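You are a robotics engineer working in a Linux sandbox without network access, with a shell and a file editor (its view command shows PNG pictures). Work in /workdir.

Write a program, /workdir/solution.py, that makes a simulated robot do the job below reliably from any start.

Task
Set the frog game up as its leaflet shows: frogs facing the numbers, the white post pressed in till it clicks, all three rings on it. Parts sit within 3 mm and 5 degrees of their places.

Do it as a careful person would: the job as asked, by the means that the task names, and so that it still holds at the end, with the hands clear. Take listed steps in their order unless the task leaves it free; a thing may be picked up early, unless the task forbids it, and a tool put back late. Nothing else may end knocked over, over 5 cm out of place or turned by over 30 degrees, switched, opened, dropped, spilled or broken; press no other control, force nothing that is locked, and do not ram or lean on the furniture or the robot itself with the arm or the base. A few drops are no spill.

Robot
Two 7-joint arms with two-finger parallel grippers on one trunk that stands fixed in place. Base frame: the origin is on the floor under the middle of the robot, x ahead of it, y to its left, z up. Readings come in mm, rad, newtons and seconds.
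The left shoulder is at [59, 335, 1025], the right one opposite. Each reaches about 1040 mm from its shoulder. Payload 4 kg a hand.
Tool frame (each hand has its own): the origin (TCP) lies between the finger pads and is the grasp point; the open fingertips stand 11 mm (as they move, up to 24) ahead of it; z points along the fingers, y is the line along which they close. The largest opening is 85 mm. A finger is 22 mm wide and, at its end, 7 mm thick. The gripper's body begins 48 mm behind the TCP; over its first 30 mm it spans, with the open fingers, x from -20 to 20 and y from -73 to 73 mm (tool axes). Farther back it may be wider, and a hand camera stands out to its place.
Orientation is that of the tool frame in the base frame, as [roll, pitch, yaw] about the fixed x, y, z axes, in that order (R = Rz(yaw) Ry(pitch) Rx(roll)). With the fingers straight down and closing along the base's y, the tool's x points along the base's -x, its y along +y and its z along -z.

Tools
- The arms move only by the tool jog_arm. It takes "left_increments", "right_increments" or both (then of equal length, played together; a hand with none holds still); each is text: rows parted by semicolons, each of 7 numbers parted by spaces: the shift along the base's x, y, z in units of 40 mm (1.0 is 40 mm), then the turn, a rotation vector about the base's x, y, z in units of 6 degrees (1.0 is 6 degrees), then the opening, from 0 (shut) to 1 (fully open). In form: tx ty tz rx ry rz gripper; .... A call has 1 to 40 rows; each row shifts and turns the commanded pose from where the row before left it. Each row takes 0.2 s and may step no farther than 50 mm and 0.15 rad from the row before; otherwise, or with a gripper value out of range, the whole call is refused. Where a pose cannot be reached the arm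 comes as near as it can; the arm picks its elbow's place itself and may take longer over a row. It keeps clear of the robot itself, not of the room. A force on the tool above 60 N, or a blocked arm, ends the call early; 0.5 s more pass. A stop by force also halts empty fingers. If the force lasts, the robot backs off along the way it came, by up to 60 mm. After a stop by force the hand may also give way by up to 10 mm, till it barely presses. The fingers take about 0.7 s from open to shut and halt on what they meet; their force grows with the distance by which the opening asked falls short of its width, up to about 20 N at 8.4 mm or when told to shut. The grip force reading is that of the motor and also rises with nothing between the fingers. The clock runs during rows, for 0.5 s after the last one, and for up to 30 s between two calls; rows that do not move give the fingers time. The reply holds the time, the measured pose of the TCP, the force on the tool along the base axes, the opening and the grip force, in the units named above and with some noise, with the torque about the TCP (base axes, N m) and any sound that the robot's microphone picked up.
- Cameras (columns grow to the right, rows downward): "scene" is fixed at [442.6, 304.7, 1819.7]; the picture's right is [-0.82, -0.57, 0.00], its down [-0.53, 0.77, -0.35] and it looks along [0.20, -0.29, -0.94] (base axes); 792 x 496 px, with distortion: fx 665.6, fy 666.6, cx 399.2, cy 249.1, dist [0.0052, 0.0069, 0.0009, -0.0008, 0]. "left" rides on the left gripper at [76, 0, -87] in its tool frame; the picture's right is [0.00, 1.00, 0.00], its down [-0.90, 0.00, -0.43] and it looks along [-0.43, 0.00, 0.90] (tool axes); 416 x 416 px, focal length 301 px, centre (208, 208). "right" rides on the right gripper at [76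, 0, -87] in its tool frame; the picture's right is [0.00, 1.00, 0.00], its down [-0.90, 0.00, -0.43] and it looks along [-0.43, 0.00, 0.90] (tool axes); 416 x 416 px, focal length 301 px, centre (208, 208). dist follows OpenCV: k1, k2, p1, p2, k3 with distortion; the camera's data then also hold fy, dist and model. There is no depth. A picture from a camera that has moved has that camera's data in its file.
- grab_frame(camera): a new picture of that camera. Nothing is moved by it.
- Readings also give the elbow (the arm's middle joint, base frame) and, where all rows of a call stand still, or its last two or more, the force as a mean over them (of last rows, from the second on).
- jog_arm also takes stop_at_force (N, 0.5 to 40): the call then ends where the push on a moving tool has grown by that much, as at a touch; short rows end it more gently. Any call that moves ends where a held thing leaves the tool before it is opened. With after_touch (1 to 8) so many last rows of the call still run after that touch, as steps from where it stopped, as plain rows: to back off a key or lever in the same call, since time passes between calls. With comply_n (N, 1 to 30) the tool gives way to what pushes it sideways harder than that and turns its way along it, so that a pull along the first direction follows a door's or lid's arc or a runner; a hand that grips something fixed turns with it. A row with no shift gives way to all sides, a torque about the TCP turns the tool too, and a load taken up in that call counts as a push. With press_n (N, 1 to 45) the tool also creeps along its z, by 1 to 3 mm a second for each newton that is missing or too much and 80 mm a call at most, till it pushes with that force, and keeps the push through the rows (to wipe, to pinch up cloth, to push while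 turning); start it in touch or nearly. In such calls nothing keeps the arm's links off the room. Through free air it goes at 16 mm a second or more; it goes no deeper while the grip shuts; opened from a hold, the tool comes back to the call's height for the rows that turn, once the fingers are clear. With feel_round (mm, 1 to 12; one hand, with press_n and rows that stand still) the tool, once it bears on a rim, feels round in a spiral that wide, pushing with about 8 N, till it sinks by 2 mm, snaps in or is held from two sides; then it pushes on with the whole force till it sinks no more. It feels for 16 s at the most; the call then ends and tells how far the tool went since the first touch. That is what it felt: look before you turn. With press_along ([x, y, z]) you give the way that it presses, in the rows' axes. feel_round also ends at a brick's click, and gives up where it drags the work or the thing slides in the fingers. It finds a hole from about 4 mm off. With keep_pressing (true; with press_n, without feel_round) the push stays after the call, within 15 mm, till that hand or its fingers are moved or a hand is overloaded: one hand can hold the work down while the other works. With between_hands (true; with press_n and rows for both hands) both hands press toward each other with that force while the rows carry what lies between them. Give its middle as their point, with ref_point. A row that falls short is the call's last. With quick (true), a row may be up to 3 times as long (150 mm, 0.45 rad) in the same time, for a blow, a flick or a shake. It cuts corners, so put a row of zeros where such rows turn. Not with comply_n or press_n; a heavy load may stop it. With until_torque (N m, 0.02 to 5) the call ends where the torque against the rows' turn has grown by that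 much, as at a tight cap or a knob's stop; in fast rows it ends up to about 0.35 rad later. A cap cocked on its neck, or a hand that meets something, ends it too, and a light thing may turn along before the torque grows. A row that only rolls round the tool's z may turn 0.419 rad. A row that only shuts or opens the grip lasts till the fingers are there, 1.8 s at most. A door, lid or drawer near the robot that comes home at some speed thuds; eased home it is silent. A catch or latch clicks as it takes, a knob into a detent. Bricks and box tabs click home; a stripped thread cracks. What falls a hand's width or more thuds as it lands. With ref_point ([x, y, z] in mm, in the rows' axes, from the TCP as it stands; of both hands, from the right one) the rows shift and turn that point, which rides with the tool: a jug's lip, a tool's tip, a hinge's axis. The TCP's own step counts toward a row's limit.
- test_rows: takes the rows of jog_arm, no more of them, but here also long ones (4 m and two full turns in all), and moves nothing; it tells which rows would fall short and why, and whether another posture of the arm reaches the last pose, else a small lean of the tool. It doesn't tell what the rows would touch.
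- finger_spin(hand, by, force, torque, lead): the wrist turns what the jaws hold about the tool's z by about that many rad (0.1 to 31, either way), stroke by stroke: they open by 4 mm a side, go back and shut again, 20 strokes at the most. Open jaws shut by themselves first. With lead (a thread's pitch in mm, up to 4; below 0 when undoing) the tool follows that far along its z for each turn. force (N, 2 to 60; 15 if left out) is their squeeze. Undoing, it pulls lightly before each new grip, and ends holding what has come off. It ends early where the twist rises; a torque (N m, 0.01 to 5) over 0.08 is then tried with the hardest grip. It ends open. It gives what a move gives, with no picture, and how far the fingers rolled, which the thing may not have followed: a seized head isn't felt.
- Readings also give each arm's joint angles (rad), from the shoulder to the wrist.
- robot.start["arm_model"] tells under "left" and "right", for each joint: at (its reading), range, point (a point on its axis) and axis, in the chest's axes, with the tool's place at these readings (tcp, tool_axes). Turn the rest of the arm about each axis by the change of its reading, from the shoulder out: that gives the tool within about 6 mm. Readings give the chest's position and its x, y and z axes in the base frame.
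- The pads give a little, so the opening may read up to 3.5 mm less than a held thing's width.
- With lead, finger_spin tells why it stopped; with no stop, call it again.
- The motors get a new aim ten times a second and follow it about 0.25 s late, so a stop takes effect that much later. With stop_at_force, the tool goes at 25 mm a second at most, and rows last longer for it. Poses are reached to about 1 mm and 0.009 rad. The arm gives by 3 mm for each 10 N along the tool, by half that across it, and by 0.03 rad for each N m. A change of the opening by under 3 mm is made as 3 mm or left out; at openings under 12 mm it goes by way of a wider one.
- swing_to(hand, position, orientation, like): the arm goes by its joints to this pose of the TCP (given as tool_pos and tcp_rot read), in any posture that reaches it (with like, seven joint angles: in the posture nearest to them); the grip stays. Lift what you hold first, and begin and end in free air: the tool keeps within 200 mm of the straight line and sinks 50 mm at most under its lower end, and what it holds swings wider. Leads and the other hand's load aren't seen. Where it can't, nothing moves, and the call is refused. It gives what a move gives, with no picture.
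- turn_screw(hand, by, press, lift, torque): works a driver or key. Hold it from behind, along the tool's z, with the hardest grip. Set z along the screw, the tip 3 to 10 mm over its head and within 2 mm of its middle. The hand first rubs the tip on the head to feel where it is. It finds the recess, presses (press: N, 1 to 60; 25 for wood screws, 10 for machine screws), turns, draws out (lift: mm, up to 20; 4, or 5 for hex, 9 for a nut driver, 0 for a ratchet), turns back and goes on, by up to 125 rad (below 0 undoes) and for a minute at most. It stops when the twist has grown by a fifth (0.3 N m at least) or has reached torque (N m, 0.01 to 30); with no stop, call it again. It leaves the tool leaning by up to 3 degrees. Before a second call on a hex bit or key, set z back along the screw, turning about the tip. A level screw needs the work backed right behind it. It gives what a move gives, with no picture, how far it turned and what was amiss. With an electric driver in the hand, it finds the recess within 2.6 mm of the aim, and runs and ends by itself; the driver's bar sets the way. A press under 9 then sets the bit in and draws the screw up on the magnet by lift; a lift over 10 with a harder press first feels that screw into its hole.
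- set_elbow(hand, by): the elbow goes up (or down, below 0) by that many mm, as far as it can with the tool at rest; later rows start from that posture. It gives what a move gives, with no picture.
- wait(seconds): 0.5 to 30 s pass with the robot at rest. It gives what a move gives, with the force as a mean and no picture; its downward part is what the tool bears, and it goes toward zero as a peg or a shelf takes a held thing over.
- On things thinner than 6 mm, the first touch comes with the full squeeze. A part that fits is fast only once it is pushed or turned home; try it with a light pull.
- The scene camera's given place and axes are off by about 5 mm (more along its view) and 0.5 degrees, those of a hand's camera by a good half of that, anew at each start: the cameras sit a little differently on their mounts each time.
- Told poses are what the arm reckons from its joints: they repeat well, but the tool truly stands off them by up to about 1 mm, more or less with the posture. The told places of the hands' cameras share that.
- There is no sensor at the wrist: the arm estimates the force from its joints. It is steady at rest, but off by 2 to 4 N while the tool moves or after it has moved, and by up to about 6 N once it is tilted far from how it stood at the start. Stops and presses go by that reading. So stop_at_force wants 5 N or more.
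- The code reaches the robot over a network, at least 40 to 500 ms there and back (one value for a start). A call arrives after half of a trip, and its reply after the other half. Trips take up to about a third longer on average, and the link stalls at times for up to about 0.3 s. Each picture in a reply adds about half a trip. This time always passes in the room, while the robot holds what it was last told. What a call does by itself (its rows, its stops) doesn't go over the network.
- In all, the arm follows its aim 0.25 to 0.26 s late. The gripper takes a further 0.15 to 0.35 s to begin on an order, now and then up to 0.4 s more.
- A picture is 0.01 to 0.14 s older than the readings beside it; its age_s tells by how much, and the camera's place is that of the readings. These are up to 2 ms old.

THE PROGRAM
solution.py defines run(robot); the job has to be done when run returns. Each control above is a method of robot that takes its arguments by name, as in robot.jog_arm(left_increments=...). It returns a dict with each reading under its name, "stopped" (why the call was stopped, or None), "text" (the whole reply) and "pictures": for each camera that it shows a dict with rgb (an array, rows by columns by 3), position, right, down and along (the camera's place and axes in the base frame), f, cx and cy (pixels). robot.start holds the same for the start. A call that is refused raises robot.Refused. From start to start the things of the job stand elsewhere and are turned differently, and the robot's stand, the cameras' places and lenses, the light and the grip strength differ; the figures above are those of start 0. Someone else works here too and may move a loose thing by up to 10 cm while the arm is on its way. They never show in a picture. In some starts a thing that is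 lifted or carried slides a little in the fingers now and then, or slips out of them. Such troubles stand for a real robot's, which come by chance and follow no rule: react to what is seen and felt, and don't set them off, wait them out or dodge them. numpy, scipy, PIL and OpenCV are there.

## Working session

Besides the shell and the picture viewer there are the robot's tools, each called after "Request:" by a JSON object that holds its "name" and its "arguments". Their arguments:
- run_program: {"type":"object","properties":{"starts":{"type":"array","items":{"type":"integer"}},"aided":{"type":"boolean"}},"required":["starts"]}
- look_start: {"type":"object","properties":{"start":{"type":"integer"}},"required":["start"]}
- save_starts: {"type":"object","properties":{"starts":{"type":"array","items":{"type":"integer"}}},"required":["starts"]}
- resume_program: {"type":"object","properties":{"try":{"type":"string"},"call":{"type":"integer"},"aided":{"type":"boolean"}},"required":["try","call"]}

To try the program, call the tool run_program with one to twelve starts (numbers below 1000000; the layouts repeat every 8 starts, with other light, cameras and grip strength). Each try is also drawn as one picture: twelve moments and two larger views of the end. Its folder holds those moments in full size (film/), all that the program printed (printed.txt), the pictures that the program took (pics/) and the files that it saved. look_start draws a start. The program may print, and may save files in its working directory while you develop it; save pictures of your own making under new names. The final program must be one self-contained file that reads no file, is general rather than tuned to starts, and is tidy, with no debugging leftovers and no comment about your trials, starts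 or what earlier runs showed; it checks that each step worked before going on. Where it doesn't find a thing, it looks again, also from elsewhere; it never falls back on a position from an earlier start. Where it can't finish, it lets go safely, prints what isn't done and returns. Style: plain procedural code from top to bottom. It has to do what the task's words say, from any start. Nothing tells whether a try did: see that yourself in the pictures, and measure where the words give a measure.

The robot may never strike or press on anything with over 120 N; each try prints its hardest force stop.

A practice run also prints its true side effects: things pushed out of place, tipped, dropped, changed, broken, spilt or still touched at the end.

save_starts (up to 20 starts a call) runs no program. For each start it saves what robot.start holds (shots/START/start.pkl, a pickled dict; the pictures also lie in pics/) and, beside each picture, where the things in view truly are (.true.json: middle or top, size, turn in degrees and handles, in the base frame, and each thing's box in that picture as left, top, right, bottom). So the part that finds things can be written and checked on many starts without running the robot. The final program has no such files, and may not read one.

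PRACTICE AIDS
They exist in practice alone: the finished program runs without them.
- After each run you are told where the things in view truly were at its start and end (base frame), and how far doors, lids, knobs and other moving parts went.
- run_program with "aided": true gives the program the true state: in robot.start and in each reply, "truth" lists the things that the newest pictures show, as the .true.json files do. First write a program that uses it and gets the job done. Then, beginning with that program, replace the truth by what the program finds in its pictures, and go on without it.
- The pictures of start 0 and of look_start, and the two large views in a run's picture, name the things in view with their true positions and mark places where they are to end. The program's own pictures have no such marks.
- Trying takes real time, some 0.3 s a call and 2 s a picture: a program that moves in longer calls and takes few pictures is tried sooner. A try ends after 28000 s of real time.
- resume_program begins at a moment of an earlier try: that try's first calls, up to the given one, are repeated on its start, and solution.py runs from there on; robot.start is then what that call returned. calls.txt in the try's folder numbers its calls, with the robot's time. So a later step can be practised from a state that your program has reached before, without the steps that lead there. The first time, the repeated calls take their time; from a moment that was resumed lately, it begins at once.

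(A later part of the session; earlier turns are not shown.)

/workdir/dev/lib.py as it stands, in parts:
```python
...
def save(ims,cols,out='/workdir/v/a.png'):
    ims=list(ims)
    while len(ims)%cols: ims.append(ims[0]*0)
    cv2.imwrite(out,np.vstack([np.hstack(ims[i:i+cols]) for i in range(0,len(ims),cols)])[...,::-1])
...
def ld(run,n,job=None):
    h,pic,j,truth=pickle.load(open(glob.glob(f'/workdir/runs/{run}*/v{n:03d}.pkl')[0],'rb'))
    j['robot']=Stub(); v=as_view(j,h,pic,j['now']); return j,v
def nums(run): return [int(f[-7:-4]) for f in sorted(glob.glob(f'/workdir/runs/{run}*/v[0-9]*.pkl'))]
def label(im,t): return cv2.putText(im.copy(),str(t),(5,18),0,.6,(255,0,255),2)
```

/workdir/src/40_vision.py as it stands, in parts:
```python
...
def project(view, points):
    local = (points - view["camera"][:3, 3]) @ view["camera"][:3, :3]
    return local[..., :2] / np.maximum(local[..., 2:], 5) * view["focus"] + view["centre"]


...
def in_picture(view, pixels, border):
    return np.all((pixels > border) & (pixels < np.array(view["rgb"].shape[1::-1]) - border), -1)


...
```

```bash
cd /workdir && grep -v '^#[0-9]* *\(jog\|view\)' runs/020_start23/log.txt | cut -c1-200 | head -250; ls runs/020_start23 | head -30
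```

```text
  #19 odd posture left [-30.  85. -78.  61.  21.  52.  51.] [632.  68.  31.] 221
    #22 swing [('hand', 'left')] [0.8, 0.4, 1.0] 85.1 
  #28 odd posture right [-35.  85. -84.  71.  36.  46.  20.] [596.  60.  15.] 267
    #31 swing [('hand', 'right')] [-1.2, -0.4, -1.4] 85.1 
  #33 fit box 0.79 [1.64 0.81 -0.30 -0.02 -0.01 0.14]; left[0.09 -0.64 1.88 -0.01 -0.10 -0.24]; right[-2.68 -0.73 -0.02 0.22 0.08 -0.03]
survey #33 box 770 -8 804 -1; red board 768 -321 745 10; holder 717 -330 740 10; blue board 1 714 -310 745 10; blue board 2 662 -319 745 10; spinner 637 202 755 20; post 692 -415 747 10; small frog 1 
MESS big frog (0, -110, 0) inf 
MESS small frog 2 (0, 125, 0) inf 
MESS bridge 1 (0, -70, 0) 3.24847344067956 (554.5 -363.4 759.5 | 68.3 -70.0 0.0)
  #35 fit bridge 1 0.69 [0.40 -0.54 0.30 0.00 0.00 -0.22]
  #41 odd posture right [-71.  82. -58.  94.   4.  43. 106.] [501.  66.  95.] 249
MESS bridge 2 (85, 0, 0) 4.775153858306085 (575.2 -200.4 778.4 | -165.7 -0.0 85.0)
  #46 fit bridge 2 0.81 [-0.09 -0.58 0.30 0.00 -0.00 0.21]
MESS post (0, -70, 0) 7.17949508185642 (525.7 -289.0 756.4 | 99.5 -70.0 -0.0)
  #58 fit post 0.31 [-0.33 0.20 0.00 -0.00 -0.00 0.01]
  #66 forget bridge 1 (554.1 -363.4 747.6 | 68.8 -69.9 -0.6)
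  #66 forget bridge 2 (573.4 -201.3 766.4 | -166.0 0.0 85.0)
  #66 forget post (526.7 -289.7 744.3 | 98.8 -69.9 0.5)
  #86 odd posture right [-84.  73. -64. 102.  12.  39.  83.] [461.  60.  84.] 266
  #87 identify bridge 1 [ 565. -387.  761.] -> (554.9 -365.8 748.1 | 27.5 -89.8 39.9) tilt 90 score 0.71 
    #89 swing [('hand', 'right')] [-1.1, -0.8, -0.7] 85.1 
  #94 odd posture right [-57.  72. -64. 100.  12.  37.  95.] [471.  58.  94.] 255
  #95 identify bridge 2 [ 563. -166.  761.] -> (561.9 -152.6 781.9 | 13.1 -0.5 -172.7) tilt 173 score 0.66 
  #99 odd posture right [  77.   66.   46.  105.   20.   45. -103.] [466.  73. -78.] 206
  #102 identify post [ 526. -321.  768.] -> (532.2 -348.9 745.0 | -81.1 -88.7 0.0) tilt 89 score 0.77 
survey #102 box 770 -9 804 -1; red board 768 -322 745 10; holder 717 -330 740 10; blue board 1 713 -311 745 10; blue board 2 662 -320 745 10; spinner 637 202 755 20; small frog 1 614 47 740 28; ring 1
    #104 swing [('hand', 'right')] [0.0, -0.3, -1.7] 85.1 
  #106 fit box 0.82 [-0.03 0.16 0.07 0.00 0.01 -0.01]
  #111 fit box 0.89 [0.26 0.21 0.21 0.00 -0.01 0.09]
  #113 fit box 0.90 [-0.12 -0.31 0.13 0.00 0.00 0.08]
  #116 fit box 0.82 [-0.04 -0.55 0.05 0.02 0.00 -0.81]
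== small frog 1 left cost 0.5 w30 lean 30>30  t 468.6 call 116
  #119 fit small frog 1 0.82 [-0.58 0.19 0.02 -0.00 -0.00 -0.55]
Trouble: the box is not where it was.
  #138 forget box (733.9 -37.7 804.0 | -21.3 0.0 0.0)
survey #138 red board 768 -322 745 10; holder 717 -330 740 10; blue board 1 713 -311 745 10; blue board 2 662 -321 745 10; spinner 637 202 755 20; small frog 1 524 400 979 -1; ring 1 697 245 740 0; ri
    #140 jog_a [] [0.5, 3.3, 1.2] 0.0 heard: thud | stopped in row 6 (left hand): the held thing left the tool
  #140 forget small frog 1 (564.6 323.2 957.7 | -3.7 8.9 -0.5)
Trouble: the small frog 1 slipped out of the fingers.
  #162 odd posture left [ 80.  71.  55. 105.   9.  43. -91.] [470.  72. -75.] 248
  #163 identify small frog 1 [542. 334. 763.] -> (559.7 334.8 758.8 | -84.3 -3.8 100.5) tilt 100 score 0.67 
survey #163 red board 769 -320 745 10; holder 717 -330 740 10; blue board 1 714 -310 745 10; blue board 2 663 -319 745 10; spinner 637 202 755 20; ring 1 697 245 740 -1; ring 2 642 -544 740 0; ring 3 
== small frog 2 left cost 1.0 w30 lean 30>30  t 623.7 call 163
  #165 fit small frog 2 0.70 [0.35 -0.01 -0.06 0.00 -0.00 -0.71]
  #174 fit box 0.78 [-0.61 0.20 -0.00 0.02 -0.02 0.02]
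  #174 held small frog 2 0.81 [-0.81 -0.11 0.26 0.05 0.85 0.03]
  #174 held small frog 2 0.81 [-0.81 -0.11 0.26 0.05 0.85 0.03]
  #174 fit small frog 2 0.82 [0.04 0.00 -0.06 0.02 -0.09 0.01]; box 0.76 [0.03 0.70 -0.39 0.08 -0.02 -0.02]
  #178 fit box 0.77 [-0.89 -0.82 0.13 -0.02 -0.00 0.01]
  #178 held small frog 2 0.80 [0.21 0.13 -0.03 -0.03 -0.08 0.07]
  #178 held small frog 2 0.81 [0.19 0.13 0.10 -0.02 0.03 0.06]
  #178 fit small frog 2 0.80 [0.02 0.04 0.27 0.03 0.12 -0.01]; box 0.77 [0.03 0.45 -0.04 -0.01 -0.03 -0.02]
    #181 off seat [-0.40 0.06 3.73 -0.03 0.19 0.00] [2.1, 2.6, 0.1]
    #182 jog_a [('press', 12)] [-2.5, 6.5, 9.6] 30.3 
    #182 off seat [-0.17 -0.07 0.56 0.07 -0.15 0.12] [-2.5, 6.5, 9.6]
  #184 fit box 0.76 [-0.26 0.34 0.10 -0.01 0.00 0.01]
  #184 held small frog 2 0.83 [0.70 -0.10 0.15 0.06 -0.38 0.02]
  #184 held small frog 2 0.83 [0.70 -0.10 0.15 0.06 -0.38 0.02]
  #184 fit small frog 2 0.83 [-0.01 -0.00 0.00 0.02 0.02 0.03]; box 0.76 [-0.29 0.48 0.03 0.02 0.03 0.06]
== small frog 1 left cost 6.5 w34 lean 15>25 STOPOVER (550.1 55.5 755.1 | -60.0 0.0 90.0) t 687.3 call 189
  #191 fit small frog 1 0.69 [-0.14 0.03 1.29 -0.05 -0.73 0.14]
  #200 held small frog 1 0.73 [0.32 -0.64 0.32 0.87 0.19 -0.12]
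  #200 held small frog 1 0.73 [0.33 -0.66 0.34 0.83 0.19 -0.12]
  #200 fit small frog 1 0.74 [0.07 0.03 0.00 0.14 0.06 -0.19]; box 0.88 [0.01 -0.05 0.24 0.01 0.01 0.05]
  #204 held small frog 1 0.60 [-0.14 0.07 0.34 -0.08 -0.10 -0.08]
  #204 held small frog 1 0.60 [-0.14 0.07 0.34 -0.08 -0.10 -0.08]
  #204 fit small frog 1 0.60 [-0.02 0.02 -0.03 0.01 -0.03 -0.02]; box 0.90 [0.11 -0.13 -0.07 0.01 0.00 -0.02]
    #207 jog_a [('press', 7)] [2.6, 2.0, 5.7] 35.9 
    #207 off seat [0.49 -0.62 -0.54 -0.51 -0.24 -0.06] [2.6, 2.0, 5.7]
  #209 forget small frog 1 (550.8 55.0 755.1 | -60.2 0.1 89.4)
  #213 odd posture left [-44.  87. -81.  95.  41.  48.  72.] [499.  60.  93.] 330
    #216 swing [('hand', 'left')] [0.5, 0.2, 1.0] 85.1 
  #218 identify small frog 1 [531.  46. 763.] -> (546.9 53.8 759.0 | -60.0 -2.8 101.0) tilt 101 score 0.73 
== small frog 1 left cost 10.6 w34 lean 41>60 STOPOVER (730.8 360.5 740.0 | 30.0 0.0 0.0) t 779.4 call 218
  #220 fit small frog 1 0.70 [0.14 -0.52 -1.58 0.01 0.19 -0.03]
  #230 held small frog 1 0.72 [0.26 -1.97 -0.91 0.34 0.56 0.51]
  #230 held small frog 1 0.72 [0.27 -1.99 -0.97 0.36 0.56 0.51]
  #230 fit small frog 1 0.74 [-0.10 0.07 0.18 -0.12 0.38 0.15]; box 0.00 [0.00 0.00 0.00 0.00 0.00 0.00]
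  #234 held small frog 1 0.73 [-0.10 -0.04 -0.27 0.17 0.18 0.11]
  #234 held small frog 1 0.74 [-0.09 -0.06 -0.32 0.24 0.17 0.11]
  #234 fit small frog 1 0.73 [-0.05 0.02 0.07 -0.09 0.11 0.07]; box 0.00 [0.00 0.00 0.00 0.00 0.00 0.00]
    #237 jog_a [('press', 7)] [0.1, 3.0, 7.1] 35.1 
    #237 off seat [-0.17 0.62 0.15 -0.14 -0.54 -0.44] [0.1, 3.0, 7.1]
== small frog 1 left cost 0.8 w30 lean 30>30  t 863.8 call 240
    #242 swing [('hand', 'left')] [0.0, 1.6, 0.6] 45.5 
  #244 fit small frog 1 0.69 [0.40 0.01 -0.15 -0.00 0.00 -1.00]
  #251 odd posture right [-35.  85. -56.  80. -56.  32. 151.] [560.  70.  60.] 213
  #253 fit box 0.81 [-0.06 1.78 -0.40 -0.00 -0.01 -0.01]
  #253 held small frog 1 0.82 [-0.20 -0.40 -0.43 0.08 0.76 0.04]
  #253 held small frog 1 0.82 [-0.19 -0.40 -0.38 0.08 0.77 0.04]
  #253 fit small frog 1 0.83 [0.05 -0.04 0.44 -0.04 0.18 -0.00]; box 0.78 [-0.72 0.44 -0.31 0.00 -0.01 -0.03]
  #257 fit box 0.82 [0.36 0.48 -0.15 -0.01 -0.01 0.04]
  #257 held small frog 1 0.72 [-0.41 -0.17 -0.22 0.02 0.03 0.14]
  #257 held small frog 1 0.74 [-0.37 -0.21 -0.43 -0.02 -0.15 0.12]
  #257 fit small frog 1 0.72 [0.03 -0.04 0.15 -0.08 0.02 0.10]; box 0.79 [-0.74 0.55 -0.01 0.02 -0.01 -0.05]
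    #260 off seat [-0.05 0.06 8.33 -0.31 -0.24 -0.19] [-4.0, 2.8, 6.4]
    #261 jog_a [('press', 7)] [-4.0, 2.7, 6.3] 30.3 
    #261 off seat [-0.05 0.06 8.23 -0.31 -0.24 -0.19] [-4.0, 2.7, 6.3]
    #262 jog_a [('press', 12), ('feel_', 4)] [-0.4, 2.5, 4.9] 30.3 the left went: [-1.1, 0.1, -8.2] | stopped in row 3 (left hand): it sank and bears again, or is held from two sides
    #262 off seat [-0.00 -0.34 0.09 -0.46 -2.07 -0.17] [-0.4, 2.5, 4.9]
    #263 jog_a [('press', 12)] [-4.2, 3.9, 10.8] 30.3 
    #263 off seat [0.34 -0.31 0.10 -0.46 -2.13 -0.12] [-4.2, 3.9, 10.8]
  #265 fit box 0.80 [0.38 0.33 -0.11 -0.01 -0.00 0.07]
  #265 held small frog 1 0.79 [0.12 0.03 0.75 0.02 1.92 0.01]
  #265 held small frog 1 0.73 [-0.42 0.08 3.24 -0.05 3.92 -0.01]
  #265 fit small frog 1 0.80 [-0.12 0.05 0.42 0.02 0.38 0.04]; box 0.79 [-0.67 0.46 0.40 0.05 -0.01 -0.06]
== big frog left cost 2.9 w46 lean 30>30  t 933.5 call 270
  #272 fit big frog 0.85 [0.23 -0.09 0.04 0.00 -0.00 0.11]
  #281 fit box 0.76 [-0.03 0.02 -0.17 0.02 -0.01 -0.03]
  #281 held big frog 0.74 [-0.13 -0.30 0.42 -0.02 0.11 0.02]
  #281 held big frog 0.74 [-0.13 -0.30 0.42 -0.02 0.11 0.02]
  #281 fit big frog 0.74 [-0.01 -0.04 0.01 -0.05 0.01 0.08]; box 0.76 [-0.00 -0.04 -0.02 0.04 -0.02 0.01]
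  #285 fit box 0.77 [-0.23 0.55 -0.03 -0.00 -0.00 -0.01]
  #285 held big frog 0.79 [-0.05 -0.11 -0.14 -0.01 0.11 0.09]
  #285 held big frog 0.79 [-0.05 -0.11 -0.14 -0.01 0.11 0.09]
  #285 fit big frog 0.79 [-0.01 -0.02 0.04 -0.04 0.03 0.07]; box 0.75 [-0.16 0.09 0.01 0.01 0.01 -0.02]
    #288 off seat [-0.32 0.45 3.80 0.14 -0.00 0.19] [0.4, 1.9, -0.2]
    #289 jog_a [('press', 12)] [-3.1, 3.3, 8.2] 45.9 
    #289 off seat [0.48 0.23 0.66 -0.11 -0.52 0.16] [-3.1, 3.3, 8.2]
  #291 fit box 0.77 [-1.12 0.50 -0.04 -0.00 0.00 0.03]
  #291 held big frog 0.80 [-0.11 -0.03 -0.46 -0.02 0.65 -0.05]
  #291 held big frog 0.80 [-0.11 -0.03 -0.46 -0.02 0.65 -0.05]
  #291 fit big frog 0.81 [0.01 0.01 -0.01 0.03 -0.02 -0.05]; box 0.76 [-0.17 0.19 -0.30 -0.03 -0.08 -0.02]
== spinner left cost 2.0 w56 lean 20>20  t 982.5 call 296
  #298 fit spinner 0.53 [-0.07 -0.20 0.03 0.00 -0.00 -0.15]
  #307 fit box 0.79 [-0.03 0.13 -0.19 0.02 -0.01 0.01]
  #307 held spinner 0.58 [0.55 -0.22 -1.18 -0.10 -0.00 0.07]
  #307 held spinner 0.58 [0.54 -0.22 -1.21 -0.09 -0.00 0.07]
  #307 fit spinner 0.59 [-0.05 -0.01 -0.10 -0.05 -0.00 0.07]; box 0.79 [-0.00 -0.01 -0.00 0.01 -0.00 0.00]
  #311 fit box 0.79 [-0.43 0.95 0.02 0.02 0.01 -0.01]
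  #311 held spinner 0.50 [-0.12 -0.01 0.23 -0.06 0.00 -0.08]
  #311 held spinner 0.50 [-0.12 -0.01 0.23 -0.06 0.00 -0.08]
  #311 fit spinner 0.47 [-0.13 -0.01 0.05 -0.10 0.00 -0.11]; box 0.79 [0.00 -0.01 -0.00 0.01 0.00 0.00]
    #314 off seat [0.24 0.24 4.12 -0.01 -0.29 0.10] [1.5, 1.1, 1.7]
    #315 jog_a [('press', 12)] [-4.1, 2.9, 11.4] 55.9 
    #315 off seat [0.23 0.24 0.31 0.05 -0.23 -0.06] [-4.1, 2.9, 11.4]
  #317 fit box 0.85 [-0.08 1.46 -0.19 -0.03 -0.03 0.03]
  #317 held spinner 0.51 [-0.33 0.02 -0.22 0.04 -0.00 0.12]
  #317 held spinner 0.51 [-0.33 0.02 -0.20 0.03 -0.00 0.14]
  #317 fit spinner 0.53 [-0.03 -0.00 -0.05 0.00 -0.00 0.10]; box 0.81 [-0.73 0.53 -0.13 0.02 0.05 -0.02]
== bridge 1 right cost 8.7 w53 lean 45>45 STOPOVER (610.0 45.0 740.0 | 150.0 0.0 0.0) t 1032.4 call 322
  #325 fit bridge 1 0.72 [0.45 0.01 1.43 -0.14 0.02 0.01]
  #333 odd posture right [ 84.  79.  70.  73. -32.  49. -66.] [607.  60. -63.] 236
    #334 jog_a [] [-0.4, 1.8, 0.8] 85.1 stops so far: 1 | stopped in row 10 (left hand): the arm was blocked (arm near the other arm)
  NO WATCHER
  #336 held bridge 1 0.78 [-0.91 -0.54 0.07 -0.34 -0.24 0.19]
  #336 held bridge 1 0.79 [-0.90 -0.54 0.13 -0.32 -0.22 0.20]
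  #336 fit bridge 1 0.77 [-0.02 -0.08 -0.08 -0.22 -0.04 -0.02]; box 0.81 [0.19 0.01 0.43 0.06 -0.08 0.02]
  #339 held bridge 1 0.68 [-0.06 -0.17 0.46 -0.12 0.09 0.01]
  #339 held bridge 1 0.67 [-0.09 -0.15 0.41 -0.10 0.10 0.01]
  #339 fit bridge 1 0.71 [0.01 -0.05 0.02 -0.10 -0.00 0.00]; box 0.79 [0.14 0.18 -0.39 0.05 0.13 0.03]
    #342 jog_a [('press', 7)] [-3.0, -1.6, 6.4] 53.3 stops so far: 1
    #342 off seat [0.06 -0.14 1.20 -0.01 0.18 -0.08] [-3.0, -1.6, 6.4]
== bridge 1 right cost 0.9 w16 lean 30>30  t 1097.1 call 344
    #346 swing [('hand', 'right')] [-2.3, 0.0, -1.8] 32.6 stops so far: 1
  #348 fit bridge 1 0.75 [0.41 -0.28 0.22 0.00 -0.00 0.04]
  #355 odd posture left [ 89.  83.  44. 107. -85. -47. -38.] [458.  91. -91.] 238
  #357 fit box 0.74 [-1.34 0.26 0.08 -0.02 -0.02 -0.10]
  #357 held bridge 1 0.60 [-0.75 -0.41 0.68 -0.61 0.04 -0.48]
  #357 held bridge 1 0.62 [-0.74 -0.38 0.71 -0.54 0.04 -0.48]
  #357 fit bridge 1 0.63 [0.06 0.23 -0.12 0.52 -0.16 -0.00]; box 0.75 [0.50 -1.20 -0.17 -0.04 -0.03 0.02]
  #361 fit box 0.77 [-1.04 -0.15 0.12 0.00 -0.00 -0.03]
  #361 held bridge 1 0.58 [-0.09 -0.18 0.17 -0.45 -0.14 -0.05]
  #361 held bridge 1 0.58 [-0.10 -0.41 0.15 -1.07 -0.12 -0.05]
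  #361 fit bridge 1 0.59 [0.05 0.24 -0.14 0.52 -0.13 0.04]; box 0.77 [0.55 -1.07 -0.21 0.02 -0.01 0.04]
    #364 off seat [-0.25 -0.44 4.74 -0.05 -0.02 0.09] [-2.2, -2.2, -2.8]
    #365 jog_a [('press', 12)] [-7.0, -3.3, 10.4] 15.9 stops so far: 1
    #365 off seat [-0.66 -0.94 1.10 -0.69 0.22 0.12] [-7.0, -3.3, 10.4]
  #367 fit box 0.79 [-1.03 -0.25 0.15 0.00 -0.00 0.01]
  #367 held bridge 1 0.66 [0.34 -0.59 0.42 -1.18 -0.19 0.00]
  #367 held bridge 1 0.66 [0.35 -1.37 0.50 -3.16 -0.21 0.00]
  #367 fit bridge 1 0.67 [-0.00 0.35 -0.15 0.79 0.01 -0.02]; box 0.79 [0.31 -0.84 -0.20 -0.02 -0.04 -0.03]
== bridge 2 right cost 6.9 w16 lean 33>50 STOPOVER (650.0 203.9 766.5 | 0.0 0.0 -90.0) t 1156.7 call 372
  #374 fit bridge 2 0.78 [0.16 0.26 -0.06 0.00 0.03 0.24]
  #383 held bridge 2 0.16 [-0.08 -5.50 0.28 2.81 0.05 -0.04]
  #383 held bridge 2 0.51 [0.11 12.82 16.53 2.63 0.27 0.01]
  #383 fit bridge 2 0.50 [0.02 0.31 0.04 -0.12 0.34 0.11]; box 0.68 [0.04 -0.01 0.11 -0.00 0.00 0.09]
  #387 held bridge 2 0.57 [-0.55 0.12 0.06 0.25 -0.24 0.37]
  #387 held bridge 2 0.57 [-0.35 0.10 0.08 -0.03 -0.08 0.25]
  #387 fit bridge 2 0.57 [-0.02 -0.05 -0.04 0.05 0.14 0.09]; box 0.69 [0.02 0.15 -0.03 0.01 0.02 0.11]
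    #390 jog_a [('press', 7)] [-1.6, -1.4, 6.4] 16.6 stops so far: 1
    #390 off seat [0.55 1.48 0.68 0.30 -0.22 -0.03] [-1.6, -1.4, 6.4]
  #392 forget bridge 2 (649.8 204.4 765.8 | 0.4 0.1 -89.6)
  #398 odd posture left [ 85.  84.  81.  85. -38.  46.  -5.] [556.  64. -11.] 311
  #399 identify bridge 2 [693. 123. 761.] -> no 0.54
    #401 swing [('hand', 'left')] [-0.1, 0.3, 1.4] 85.1 stops so far: 1
Trouble: no loose bridge is to be seen.
  #420 odd posture left [-64.  90. -73.  86.  21.  47.  79.] [535.  69.  76.] 292
    #423 swing [('hand', 'left')] [0.0, 1.0, -0.1] 85.1 stops so far: 1
  #425 identify bridge 2 [642. 234. 761.] -> (643.2 204.0 766.8 | -176.2 -0.2 90.6) tilt 91 score 0.76 
survey #425 red board 769 -320 745 10; holder 717 -330 740 10; blue board 1 714 -310 745 10; blue board 2 663 -319 745 10; ring 1 697 245 740 -6; ring 2 642 -544 740 -3; ring 3 556 191 739 -0; post 53
== bridge 2 left cost 7.9 w16 lean 46>45 STOPOVER (530.0 0.0 740.0 | 150.0 0.0 0.0) t 1334.8 call 425
  #426 odd posture left [-42.  79. -72.  75.  28.  58.  76.] [582.  65.  80.] 237
  #427 fit bridge 2 0.86 [-0.16 0.02 -0.35 0.00 0.10 -0.00]
  NO WATCHER
  #441 held bridge 2 0.79 [0.02 0.43 -2.39 5.05 0.05 -0.02]
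  #441 held bridge 2 0.70 [0.01 3.42 -7.16 17.74 -0.05 -0.02]
  #441 fit bridge 2 0.79 [-0.01 0.22 -0.02 0.23 0.07 0.00]; box 0.64 [-0.12 0.08 0.29 0.03 -0.04 -0.06]
  #444 held bridge 2 0.71 [-0.33 0.22 0.49 0.01 0.15 0.15]
  #444 held bridge 2 0.53 [-0.30 11.61 -11.31 36.29 0.21 0.18]
  #444 fit bridge 2 0.71 [-0.00 0.01 -0.00 0.00 -0.01 0.00]; box 0.02 [0.00 0.00 0.00 0.00 0.00 0.00]
    #447 jog_a [('press', 7)] [-0.5, 0.7, 4.4] 15.9 stops so far: 1
    #447 off seat [0.10 0.46 -2.29 0.32 0.02 0.23] [-0.5, 0.7, 4.4]
== bridge 2 right cost 0.3 w16 lean 15>15  t 1409.6 call 449
  #453 fit bridge 2 0.71 [-0.06 -0.66 0.23 -0.00 -0.00 -0.18]
  #462 fit box 0.79 [0.06 -0.43 0.02 -0.01 0.02 0.06]
  #462 held bridge 2 0.64 [-0.62 0.03 1.09 0.49 -0.13 -0.41]
  #462 held bridge 2 0.65 [-0.63 -0.05 1.05 0.13 -0.11 -0.41]
  #462 fit bridge 2 0.64 [0.07 0.13 -0.23 -0.04 -0.21 0.05]; box 0.78 [0.01 0.00 -0.00 -0.01 0.02 -0.00]
  #466 fit box 0.70 [-1.11 -0.55 0.10 0.01 -0.01 -0.00]
  #466 held bridge 2 0.68 [0.46 -0.68 1.34 -0.87 -0.24 0.04]
  #466 held bridge 2 0.69 [0.46 -0.72 1.32 -1.17 -0.24 0.04]
  #466 fit bridge 2 0.67 [0.07 0.10 -0.47 -0.68 -0.07 -0.12]; box 0.76 [0.47 -0.68 -0.31 0.00 0.03 -0.02]
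    #469 off seat [0.39 -0.21 4.64 0.08 0.13 0.22] [-1.1, 0.7, -1.6]
    #470 jog_a [('press', 12)] [-6.3, -2.5, 11.3] 15.9 stops so far: 1
    #470 off seat [-0.09 -0.37 2.56 -0.33 0.23 0.20] [-6.3, -2.5, 11.3]
  #472 fit box 0.73 [-2.25 -0.02 0.13 0.01 -0.01 0.05]
  #472 held bridge 2 0.71 [-0.08 -0.96 0.15 -1.01 -0.14 -0.09]
  #472 held bridge 2 0.71 [-0.08 -0.96 0.15 -1.01 -0.14 -0.09]
  #472 fit bridge 2 0.71 [-0.03 0.11 -0.37 -0.66 -0.03 0.04]; box 0.77 [0.61 -0.64 0.26 -0.00 -0.03 -0.05]
== red board right cost 8.1 w8 lean 30>30 STOPOVER (610.0 -360.0 740.0 | 0.0 0.0 0.0) t 1474.6 call 477
  #479 fit red board 0.85 [0.15 -0.73 0.02 0.01 0.00 0.04]
  #488 fit box 0.65 [-0.25 1.17 0.08 -0.00 -0.01 0.06]
  #488 held red board 0.86 [1.90 0.27 -0.06 -0.06 -0.29 0.01]
  #488 held red board 0.86 [1.90 0.27 -0.06 -0.06 -0.29 0.01]
  #488 fit red board 0.85 [0.22 -0.01 0.02 -0.01 -0.09 -0.03]; box 0.65 [-0.32 0.42 0.28 0.01 -0.02 -0.01]
  #492 fit box 0.62 [-0.16 0.01 0.04 0.01 -0.00 0.00]
  #492 held red board 0.81 [-0.81 0.06 0.36 0.04 0.36 0.10]
  #492 held red board 0.81 [-0.81 0.06 0.36 0.04 0.36 0.10]
  #492 fit red board 0.79 [-0.16 -0.06 -0.10 -0.02 0.07 0.01]; box 0.62 [-0.44 0.32 0.36 0.02 -0.00 0.00]
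    #495 jog_a [('press', 7)] [-0.3, 0.0, 5.9] 8.1 stops so far: 1
    #495 off seat [0.82 -0.06 0.07 -0.13 -0.20 0.11] [-0.3, 0.0, 5.9]
    #499 swing [('hand', 'left')] [0.4, 1.4, 0.6] 85.1 stops so far: 1
== red board right cost 2.1 w8 lean 50>50  t 1538.2 call 499
  #502 fit red board 0.82 [0.46 -0.52 -0.05 -0.01 0.00 -0.08]
  #511 fit box 0.79 [0.07 -0.06 0.03 0.00 -0.01 -0.03]
  #511 held red board 0.83 [1.67 0.33 -0.22 -0.13 -0.36 -0.02]
  #511 held red board 0.83 [1.67 0.32 -0.19 -0.13 -0.36 -0.02]
  #511 fit red board 0.83 [0.17 -0.10 -0.14 -0.05 -0.08 0.02]; box 0.83 [0.77 -1.15 -0.60 -0.05 -0.04 0.03]
  #515 fit box 0.81 [-0.39 0.16 0.19 0.01 -0.00 -0.02]
  #515 held red board 0.80 [-2.35 1.50 -0.36 0.39 1.17 0.05]
  #515 held red board 0.79 [-2.35 1.53 -0.40 0.40 1.17 0.05]
  #515 fit red board 0.79 [-0.01 -0.14 -0.03 -0.06 0.01 0.01]; box 0.84 [0.64 -0.78 -0.17 -0.01 -0.02 0.03]
    #518 off seat [-0.69 0.42 3.63 0.21 0.09 -0.02] [-0.2, 1.8, -1.3]
    #519 jog_a [('press', 12)] [-4.9, 0.5, 10.5] 8.1 stops so far: 1
    #519 off seat [0.11 1.06 -0.53 0.55 0.06 -0.00] [-4.9, 0.5, 10.5]
  #521 held red board 0.79 [0.27 -1.36 0.40 -0.50 -0.01 -0.01]
  #521 held red board 0.79 [0.26 -1.40 0.44 -0.51 -0.00 -0.01]
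  #521 fit red board 0.79 [0.10 -0.19 -0.10 -0.08 -0.04 0.02]; box 0.84 [0.20 -0.03 -0.35 -0.05 0.02 -0.01]
== blue board 1 right cost 2.6 w8 lean 55>55  t 1597.3 call 526
calls.txt
film
film.png
log.txt
pics
printed.txt
solution.py
v002.pkl
v004.pkl
v008.pkl
v010.pkl
v013.pkl
v015.pkl
v018.pkl
v020.pkl
v024.pkl
v027.pkl
v029.pkl
v033.pkl
v035.pkl
v046.pkl
v058.pkl
v068.pkl
v070.pkl
v072.pkl
v075.pkl
v077.pkl
v080.pkl
v082.pkl
v084.pkl
```

```bash
cd /workdir && sed -n '251,420p' runs/020_start23/log.txt | grep -v ' fit \|odd post\|swing' | cut -c1-260; grep survey runs/020_start23/log.txt
```

```text
  #538 held blue board 1 0.82 [-0.51 2.85 -5.80 4.82 0.48 -0.18]
  #538 held blue board 1 0.82 [-0.51 2.78 -5.86 4.79 0.48 -0.18]
  #542 held blue board 1 0.82 [0.24 -0.39 -0.13 -0.16 -0.05 0.07]
  #542 held blue board 1 0.82 [0.24 -0.39 -0.13 -0.16 -0.05 0.07]
    #545 off seat [0.71 0.03 10.95 -0.11 -0.48 -0.18] [-2.2, -1.1, 4.6]
    #546 jog_a [('press', 7)] [-3.4, -2.2, 6.5] 8.1 stops so far: 1
    #546 off seat [1.06 -0.11 10.97 -0.16 -0.48 -0.18] [-3.4, -2.2, 6.5]
    #547 jog_a [('press', 12), ('feel_', 4)] [-1.7, -2.2, -0.7] 8.1 the right went: [-1.4, -2.6, -11.2] | stops so far: 1 | stopped in row 3 (right hand): it sank and bears again, or is held from two sides
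    #547 off seat [-0.41 -0.86 0.21 -0.81 -1.85 -0.27] [-1.7, -2.2, -0.7]
    #548 jog_a [('press', 12)] [-5.6, -4.4, 11.6] 8.1 stops so far: 1
    #548 off seat [0.07 -1.67 0.01 -1.45 -1.86 -0.27] [-5.6, -4.4, 11.6]
  #550 held blue board 1 0.80 [0.22 2.16 0.52 1.52 -0.00 0.09]
  #550 held blue board 1 0.80 [0.24 2.29 0.60 1.60 -0.01 0.09]
== blue board 2 right cost 0.6 w8 lean 25>25  t 1660.9 call 555
  #566 held blue board 2 0.82 [0.12 -0.54 0.33 0.13 0.32 -0.05]
  #566 held blue board 2 0.82 [0.12 -0.54 0.33 0.13 0.32 -0.05]
  #570 held blue board 2 0.79 [-0.11 -0.12 -0.37 0.05 0.10 -0.15]
  #570 held blue board 2 0.79 [-0.11 -0.12 -0.37 0.05 0.10 -0.15]
    #573 off seat [-0.84 -0.15 4.02 -0.03 0.15 -0.02] [-1.8, 1.1, -2.9]
    #574 jog_a [('press', 12)] [-7.5, -1.4, 11.9] 8.1 stops so far: 1
    #574 off seat [-0.29 -0.81 -0.06 -0.32 0.15 -0.02] [-7.5, -1.4, 11.9]
  #576 held blue board 2 0.79 [0.15 0.44 0.06 0.40 -0.06 0.12]
  #576 held blue board 2 0.79 [0.15 0.44 0.06 0.40 -0.06 0.12]
== post right cost 4.3 w10 lean 44>45  t 1710.4 call 581
  NO WATCHER
  #598 held post 0.69 [-1.63 -0.36 -0.02 0.35 -0.35 0.33]
  #598 held post 0.88 [-14.06 -0.56 1.04 0.20 13.07 0.38]
  #601 held post 0.83 [0.00 0.07 -0.26 -0.03 -0.10 -0.05]
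  #601 held post 0.82 [-1.07 0.11 -1.22 -0.02 0.98 -0.07]
    #604 off seat [-1.57 -0.25 9.43 0.14 0.39 -0.21] [-2.0, -1.8, 5.5]
    #605 jog_a [('press', 7)] [-3.1, -1.8, 6.7] 10.0 stops so far: 1
    #605 off seat [-2.32 -0.47 9.19 0.05 0.50 -0.15] [-3.1, -1.8, 6.7]
    #606 jog_a [('press', 12), ('feel_', 4)] [-2.6, -4.2, 7.0] 10.0 the right went: [-5.3, 0.9, -8.9] | stops so far: 1
    #606 off seat [2.19 2.70 0.22 -0.18 0.80 -2.00] [-2.6, -4.2, 7.0]
    #607 jog_a [('press', 12)] [-3.6, -5.0, 11.0] 10.0 stops so far: 1
    #607 off seat [2.16 2.18 -1.92 -0.18 0.91 -2.12] [-3.6, -5.0, 11.0]
  NOT SITTING post 0.13 #610
  #610 forget post (647.5 -73.5 793.6 | 143.7 -0.0 -0.1)
Trouble: the post has left its seat.
  NOT SITTING post -0.03 #633
  #633 identify post [618. -65. 768.] -> no 0.22
  #641 identify post [ 604. -108.  768.] -> (634.0 -108.6 745.0 | 2.4 -88.8 0.0) tilt 89 score 0.76 
survey #641 holder 717 -330 740 10; ring 1 698 245 740 -8; ring 2 642 -543 740 1; ring 3 556 191 739 0; box 753 -16 804 -21; post 634 -109 745 2 MISSING []
== post left cost 5.9 w10 lean 39>50  t 1893.4 call 641
  #655 held post 0.59 [0.38 0.06 0.11 0.03 -1.08 -0.01]
  #655 held post 0.59 [0.39 0.06 0.17 0.04 -1.18 -0.02]
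  #659 held post 0.62 [-0.14 -0.19 0.10 -0.09 0.34 0.08]
  #659 held post 0.62 [-0.14 -0.19 0.10 -0.09 0.34 0.08]
    #662 off seat [0.18 -0.21 4.51 0.04 -0.10 -0.01] [3.6, 3.3, 3.4]
    #663 jog_a [('press', 12)] [2.9, 3.2, 10.9] 10.0 stops so far: 1
    #663 off seat [-0.94 -1.07 1.40 -0.25 0.59 -0.05] [2.9, 3.2, 10.9]
    #675 jog_a [('press', 22)] [-2.3, -0.6, 19.6] 0.0 heard: snap | stops so far: 1
== ring 1 left cost 0.1 w28 lean 25>25  t 1990.9 call 676
  #688 held ring 1 0.76 [-0.03 -0.22 1.84 0.14 0.25 0.00]
  #688 held ring 1 0.77 [-0.07 -0.20 1.96 1.53 1.65 0.01]
  #692 held ring 1 0.81 [-0.13 0.37 0.12 0.23 0.08 -0.01]
  #692 held ring 1 0.81 [-0.20 0.43 0.29 3.01 2.87 0.02]
    #695 off seat [0.56 -0.14 2.83 0.19 -0.30 -0.06] [1.4, 2.1, 2.0]
    #696 jog_a [('press', 12)] [0.0, 3.4, 11.3] 28.1 stops so far: 1
    #696 off seat [1.25 -1.04 1.44 0.04 -0.31 -0.23] [0.0, 3.4, 11.3]
== ring 2 right cost 0.2 w28 lean 15>15  t 2050.0 call 701
  #713 held ring 2 0.59 [2.05 0.25 6.07 0.12 -0.06 -0.02]
  #713 held ring 2 0.56 [2.68 0.34 7.12 0.17 -2.00 0.00]
  #717 held ring 2 0.49 [-0.50 -0.26 -0.86 -0.12 0.04 -0.02]
  #717 held ring 2 0.52 [-4.79 -0.46 -8.26 -0.24 -4.18 0.03]
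    #720 jog_a [('stop_', 9)] [-3.4, -1.4, 0.3] 28.1 stops so far: 1 | stopped in row 7 (right hand): the force on the tool changed by as much as was asked; the commanded pose now lies on the row's line, as far along as the
    #720 off seat [0.16 0.12 44.53 0.18 -0.20 -0.06] [-3.4, -1.4, 0.3]
    #721 jog_a [('press', 7)] [-4.7, -2.0, 5.8] 28.1 stops so far: 1
    #721 off seat [0.50 0.48 44.55 0.29 -0.43 -0.14] [-4.7, -2.0, 5.8]
    #722 jog_a [('press', 12), ('feel_', 4)] [-3.5, 3.7, 6.4] 27.4 the right went: [-1.4, -1.1, -2.3] | stops so far: 1
    #722 off seat [-0.66 -0.58 42.16 0.57 -0.49 -0.47] [-3.5, 3.7, 6.4]
    #723 jog_a [('press', 12)] [-4.0, 3.4, 11.6] 27.4 stops so far: 1
    #723 off seat [-0.57 -0.54 42.08 0.68 -0.77 -0.44] [-4.0, 3.4, 11.6]
Trouble: the ring 2 did not go into its seat.
survey #734 holder 717 -330 740 10; ring 2 525 -400 991 0; ring 3 556 191 739 3; box 753 -16 804 -21 MISSING []
  #739 held ring 2 0.50 [-0.36 0.48 0.50 0.22 -0.13 0.03]
  #739 held ring 2 0.47 [-5.63 0.31 -8.62 0.18 -0.24 0.01]
  #743 held ring 2 0.48 [-7.05 -0.74 -10.80 -0.42 -0.30 0.03]
  #743 held ring 2 0.50 [-7.59 -0.66 -12.07 -0.32 -1.21 0.06]
    #746 jog_a [('stop_', 9)] [-3.0, 0.7, 0.4] 27.4 stops so far: 1 | stopped in row 15 (right hand): the force on the tool changed by as much as was asked; the commanded pose now lies on the row's line, as far along as th
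    #746 off seat [0.11 0.53 34.91 0.21 0.21 -0.05] [-3.0, 0.7, 0.4]
    #747 jog_a [('press', 7)] [-2.9, 1.4, 5.2] 27.4 stops so far: 1
    #747 off seat [0.30 0.53 34.91 0.38 0.03 -0.12] [-2.9, 1.4, 5.2]
    #748 jog_a [('press', 12), ('feel_', 4)] [-3.3, 0.2, -0.8] 27.4 the right went: [4.5, -6.1, -6.7] | stops so far: 1 | stopped in row 3 (right hand): it sank and bears again, or is held from two sides
    #748 off seat [5.64 -5.18 28.27 0.32 -0.60 -0.13] [-3.3, 0.2, -0.8]
    #749 jog_a [('press', 12)] [-3.4, -2.2, 9.7] 27.4 stops so far: 1
    #749 off seat [7.53 -4.46 26.76 0.59 -0.89 -0.17] [-3.4, -2.2, 9.7]
Trouble: the ring 2 did not go into its seat.
    #755 jog_a [('stop_', 8)] [-2.1, -0.4, 1.4] 27.4 stops so far: 1 | stopped in row 17 (right hand): the force on the tool changed by as much as was asked; the commanded pose now lies on the row's line, as far along as th
    #755 off seat [-139.57 194.36 -75.16 -0.01 0.00 51.17] [-2.1, -0.4, 1.4]
    #756 jog_a [('press', 7)] [-3.3, -1.6, 5.7] 27.4 stops so far: 1
    #756 off seat [-139.53 194.49 -75.16 -0.01 -0.13 51.04] [-3.3, -1.6, 5.7]
  #758 forget ring 2 (529.6 134.6 738.2 | 44.8 -0.1 -0.1)
  #780 identify ring 2 [533. 139. 744.] -> (531.6 138.5 745.6 | 122.0 -24.9 0.0) tilt 25 score 0.48 
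survey #780 holder 717 -330 740 10; ring 3 556 191 739 8; box 753 -16 805 -21; ring 2 532 139 746 122 MISSING []
== ring 3 left cost 0.3 w28 lean 15>15  t 2287.2 call 780
  #791 held ring 3 0.72 [0.11 -0.24 2.25 0.25 0.06 -0.01]
  #791 held ring 3 0.73 [-0.00 0.13 1.69 2.91 0.76 -0.00]
  #795 held ring 3 0.68 [-0.06 -0.15 0.04 0.10 0.08 -0.01]
  #795 held ring 3 0.71 [-0.12 0.08 -0.44 1.02 0.33 -0.01]
    #798 off seat [-0.46 0.68 3.20 -0.06 0.08 -0.18] [1.0, 1.7, 1.9]
    #799 jog_a [('press', 12)] [-0.5, 2.9, 10.6] 27.8 stops so far: 1
    #799 off seat [0.46 -0.29 1.30 -0.39 -0.24 0.29] [-0.5, 2.9, 10.6]
== ring 2 left cost 1.4 w28 lean 15>10  t 2346.8 call 804
  #815 held ring 2 0.50 [-0.37 0.00 2.28 -0.01 0.11 0.00]
  #815 held ring 2 0.57 [2.33 0.08 -1.72 0.05 -3.94 0.01]
  #819 held ring 2 0.53 [0.11 0.01 -0.51 -0.00 0.09 0.01]
  #819 held ring 2 0.53 [0.17 -0.00 -0.69 -0.01 1.02 -0.00]
    #822 jog_a [('stop_', 9)] [2.6, 1.2, 2.7] 28.1 stops so far: 1 | stopped in row 15 (left hand): the force on the tool changed by as much as was asked; the commanded pose now lies on the row's line, as far along as the
    #822 off seat [-0.67 -0.15 33.14 -0.28 0.15 0.05] [2.6, 1.2, 2.7]
    #823 jog_a [('press', 7)] [2.4, 1.1, 5.5] 28.1 stops so far: 1
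    #823 off seat [-0.78 -0.15 33.13 -0.28 0.38 0.06] [2.4, 1.1, 5.5]
    #824 jog_a [('press', 12), ('feel_', 4)] [4.5, 4.1, 9.0] 28.1 the left went: [4.6, -2.6, -4.7] | stops so far: 1
    #824 off seat [-5.89 -2.45 28.32 -0.23 0.44 0.21] [4.5, 4.1, 9.0]
    #825 jog_a [('press', 12)] [4.4, 3.4, 10.9] 28.1 stops so far: 1
    #825 off seat [-5.96 -2.30 28.22 -0.23 0.55 0.21] [4.4, 3.4, 10.9]
Trouble: the ring 2 did not go into its seat.
survey #835 holder 717 -330 740 10; box 754 -18 804 -21; ring 2 521 401 981 180 MISSING []
  #840 held ring 2 0.60 [-2.09 0.11 7.56 0.05 -0.27 0.01]
  #840 held ring 2 0.59 [-2.10 0.10 7.76 0.05 -2.21 0.00]
  #844 held ring 2 0.56 [-0.25 0.07 0.16 0.06 -0.28 0.01]
  #844 held ring 2 0.54 [-0.12 0.04 0.16 0.02 -4.15 0.02]
    #847 jog_a [('stop_', 9)] [2.0, 0.8, 2.3] 28.1 stops so far: 1 | stopped in row 13 (left hand): the force on the tool changed by as much as was asked; the commanded pose now lies on the row's line, as far along as the
    #847 off seat [-0.90 -0.44 37.24 -0.04 0.72 0.12] [2.0, 0.8, 2.3]
    #848 jog_a [('press', 7)] [0.5, 2.4, 6.3] 28.1 stops so far: 1
    #848 off seat [-0.75 -0.52 37.24 0.13 0.38 0.14] [0.5, 2.4, 6.3]
    #849 jog_a [('press', 12), ('feel_', 4)] [3.7, 0.6, 10.4] 27.8 the left went: [1.0, -3.5, -3.3] | stops so far: 1
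    #849 off seat [-4.21 0.79 33.83 -0.37 0.83 0.21] [3.7, 0.6, 10.4]
    #850 jog_a [('press', 12)] [2.9, 0.2, 11.5] 27.8 stops so far: 1
    #850 off seat [-4.24 0.47 33.83 -0.26 0.83 0.18] [2.9, 0.2, 11.5]
survey #33 box 770 -8 804 -1; red board 768 -321 745 10; holder 717 -330 740 10; blue board 1 714 -310 745 10; blue board 2 662 -319 745 10; spinner 637 202 755 20; post 692 -415 747 10; small frog 1 614 47 740 28; ring 1 697 245 740 -3; ring 2 642 -544 740 -0; bridge 1 547 -382 740 23; ring 3 556 191 740 0; big frog 781 273 740 12; bridge 2 574 -211 740 149; small frog 2 717 390 740 5 MISSING []
survey #102 box 770 -9 804 -1; red board 768 -322 745 10; holder 717 -330 740 10; blue board 1 713 -311 745 10; blue board 2 662 -320 745 10; spinner 637 202 755 20; small frog 1 614 47 740 28; ring 1 697 245 740 0; ring 2 641 -546 740 -2; ring 3 556 191 740 -0; big frog 781 273 740 12; small frog 2 717 391 740 5; bridge 1 555 -366 748 27; bridge 2 562 -153 782 13; post 532 -349 745 -81 MISSING []
survey #138 red board 768 -322 745 10; holder 717 -330 740 10; blue board 1 713 -311 745 10; blue board 2 662 -321 745 10; spinner 637 202 755 20; small frog 1 524 400 979 -1; ring 1 697 245 740 0; ring 2 641 -546 740 0; ring 3 556 191 740 -0; big frog 781 273 740 12; small frog 2 717 391 740 5; bridge 1 555 -366 748 28; bridge 2 562 -153 782 13; post 531 -350 745 -82; box 754 -18 804 -21 MISSING []
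survey #163 red board 769 -320 745 10; holder 717 -330 740 10; blue board 1 714 -310 745 10; blue board 2 663 -319 745 10; spinner 637 202 755 20; ring 1 697 245 740 -1; ring 2 642 -544 740 0; ring 3 556 191 740 -0; big frog 781 273 740 12; small frog 2 717 391 740 5; bridge 1 556 -364 748 28; bridge 2 562 -151 782 13; post 532 -348 745 -82; box 754 -16 804 -21; small frog 1 560 335 759 -84 MISSING []
survey #425 red board 769 -320 745 10; holder 717 -330 740 10; blue board 1 714 -310 745 10; blue board 2 663 -319 745 10; ring 1 697 245 740 -6; ring 2 642 -544 740 -3; ring 3 556 191 739 -0; post 532 -348 745 -82; box 754 -16 804 -21; bridge 2 643 204 767 -176 MISSING []
survey #641 holder 717 -330 740 10; ring 1 698 245 740 -8; ring 2 642 -543 740 1; ring 3 556 191 739 0; box 753 -16 804 -21; post 634 -109 745 2 MISSING []
survey #734 holder 717 -330 740 10; ring 2 525 -400 991 0; ring 3 556 191 739 3; box 753 -16 804 -21 MISSING []
survey #780 holder 717 -330 740 10; ring 3 556 191 739 8; box 753 -16 805 -21; ring 2 532 139 746 122 MISSING []
survey #835 holder 717 -330 740 10; box 754 -18 804 -21; ring 2 521 401 981 180 MISSING []
```

```bash
cd /workdir && for s in 19 25; do echo ---- $s; grep 'MESS\|==\|identify\|Trouble\|forget\|Not set\|The frog' runs/020_start$s/log.txt | cut -c1-170 | head -60; done
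```

```text
---- 19
MESS small frog 1 (0, -100, 0) inf 
MESS small frog 2 (80, 0, 0) 6.052010293911819 (781.6 379.6 766.8 | -30.2 0.0 80.0)
Trouble: the left hand did not get through (None).
MESS big frog (0, 90, 0) 4.832949653643549 (684.9 192.6 778.7 | 3.8 90.0 -79.4)
MESS bridge 1 (0, 80, 0) 3.6586465211657107 (543.8 -338.1 760.0 | -95.8 80.0 -0.0)
MESS post (0, 70, 0) 10.738205309943975 (534.7 -295.9 756.5 | 100.2 70.0 0.0)
  #78 forget big frog (685.2 193.3 766.7 | 176.0 89.8 92.6)
  #78 forget bridge 1 (542.0 -338.7 748.0 | -95.7 80.0 0.1)
  #78 forget post (533.4 -295.2 744.5 | 100.4 70.4 0.6)
  #104 identify big frog [691. 239. 772.] -> (693.7 222.4 777.7 | -109.7 47.6 159.8) tilt 129 score 0.73 
  #113 identify bridge 1 [ 521. -359.  761.] -> (542.0 -336.9 748.3 | -161.2 89.6 -65.0) tilt 90 score 0.67 
  #121 identify post [ 543. -272.  768.] -> no 0.79
  #129 identify post [ 542. -272.  768.] -> (540.1 -242.2 745.0 | 98.6 -86.2 0.0) tilt 86 score 0.68 
== small frog 2 left cost 0.3 w30 lean 25>25  t 656.0 call 141
== small frog 1 left cost 0.7 w30 lean 15>15  t 718.3 call 167
Trouble: no grip brings a big frog to its seat.
Trouble: no grip brings a big frog to its seat.
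Trouble: no grip brings a big frog to its seat.
Trouble: no grip brings a big frog to its seat.
Trouble: no grip brings a big frog to its seat.
Trouble: no grip brings a big frog to its seat.
Trouble: no grip brings a big frog to its seat.
Trouble: no grip brings a big frog to its seat.
Not set up: big frog, spinner, bridge, bridge, red board, blue board, blue board, post, ring, ring, ring, the post's click
---- 25
MESS small frog 1 (0, 90, 0) 6.209296932306972 (685.1 157.2 769.4 | 148.6 90.0 68.8)
MESS big frog (-80, 0, 0) inf 
MESS bridge 2 (110, 0, 0) 5.147078203479534 (527.0 -199.6 785.9 | 171.3 -0.0 110.0)
MESS spinner (45, 0, 0) 1.6595829994885432 (632.1 356.8 774.5 | 124.9 -0.0 45.0)
MESS ring 1 (0, 90, 0) 5.737752761081071 (573.2 86.9 766.4 | -8.8 90.0 -144.6)
Trouble: the fingers missed the ring 1.
  #73 forget small frog 1 (686.1 159.0 757.3 | 35.5 89.6 -44.2)
  #73 forget bridge 2 (526.1 -199.4 774.0 | 171.4 -0.1 110.0)
  #73 forget spinner (632.2 357.0 762.6 | 124.9 -0.5 45.1)
  #87 forget ring 1 (562.8 192.0 739.9 | 5.4 0.0 0.0)
  #96 identify small frog 1 [693. 187. 763.] -> (694.7 175.9 767.3 | -113.4 46.9 160.3) tilt 130 score 0.64 
  #104 identify spinner [632. 353. 755.] -> (617.9 344.2 754.9 | 121.0 0.0 0.0) tilt 0 score 0.53 
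  #111 identify bridge 2 [ 535. -148.  761.] -> (535.4 -146.3 781.9 | 171.1 -0.1 -172.0) tilt 172 score 0.62 
  #118 identify ring 1 [576. 195. 745.] -> (575.6 194.8 739.1 | -50.3 -0.0 -0.0) tilt 0 score 0.62 
== small frog 2 left cost 0.9 w30 lean 30>30  t 550.9 call 132
Trouble: no grip brings a small frog to its seat.
Trouble: no grip brings a small frog to its seat.
Trouble: no grip brings a small frog to its seat.
Trouble: no grip brings a small frog to its seat.
Trouble: no grip brings a small frog to its seat.
Trouble: no grip brings a small frog to its seat.
Trouble: no grip brings a small frog to its seat.
Trouble: no grip brings a small frog to its seat.
Not set up: small frog, big frog, spinner, bridge, bridge, red board, blue board, blue board, post, ring, ring, ring, the post's click
```

```bash
cd /workdir && cat > dev/k1.py <<'E'
exec(open('dev/lib.py').read())
run='020_start23'; ims=[]
N=[n for n in nums(run) if n<=33]
j33,_=ld(run,33)
for P in [(641,-544,748),(652,382,746),(697,245,746),(556,191,746)]:
    P=np.array(P,float); row=[]
    for n in N:
        j,v=ld(run,n); c=project(v,P)
        if not in_picture(v,c,10): continue
        r=35*v['focus']/norm(P-v['camera'][:3,3]); s=110/r
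        row.append(label(cv2.warpAffine(v['raw'],np.array([[s,0,110-s*c[0]],[0,s,110-s*c[1]]]),(220,220),flags=cv2.INTER_CUBIC),n))
    row=(row+[np.zeros((220,220,3),np.uint8)]*5)[:5]; ims+=row
save(ims,5)
E
python dev/k1.py
```

```text
(no output)
```

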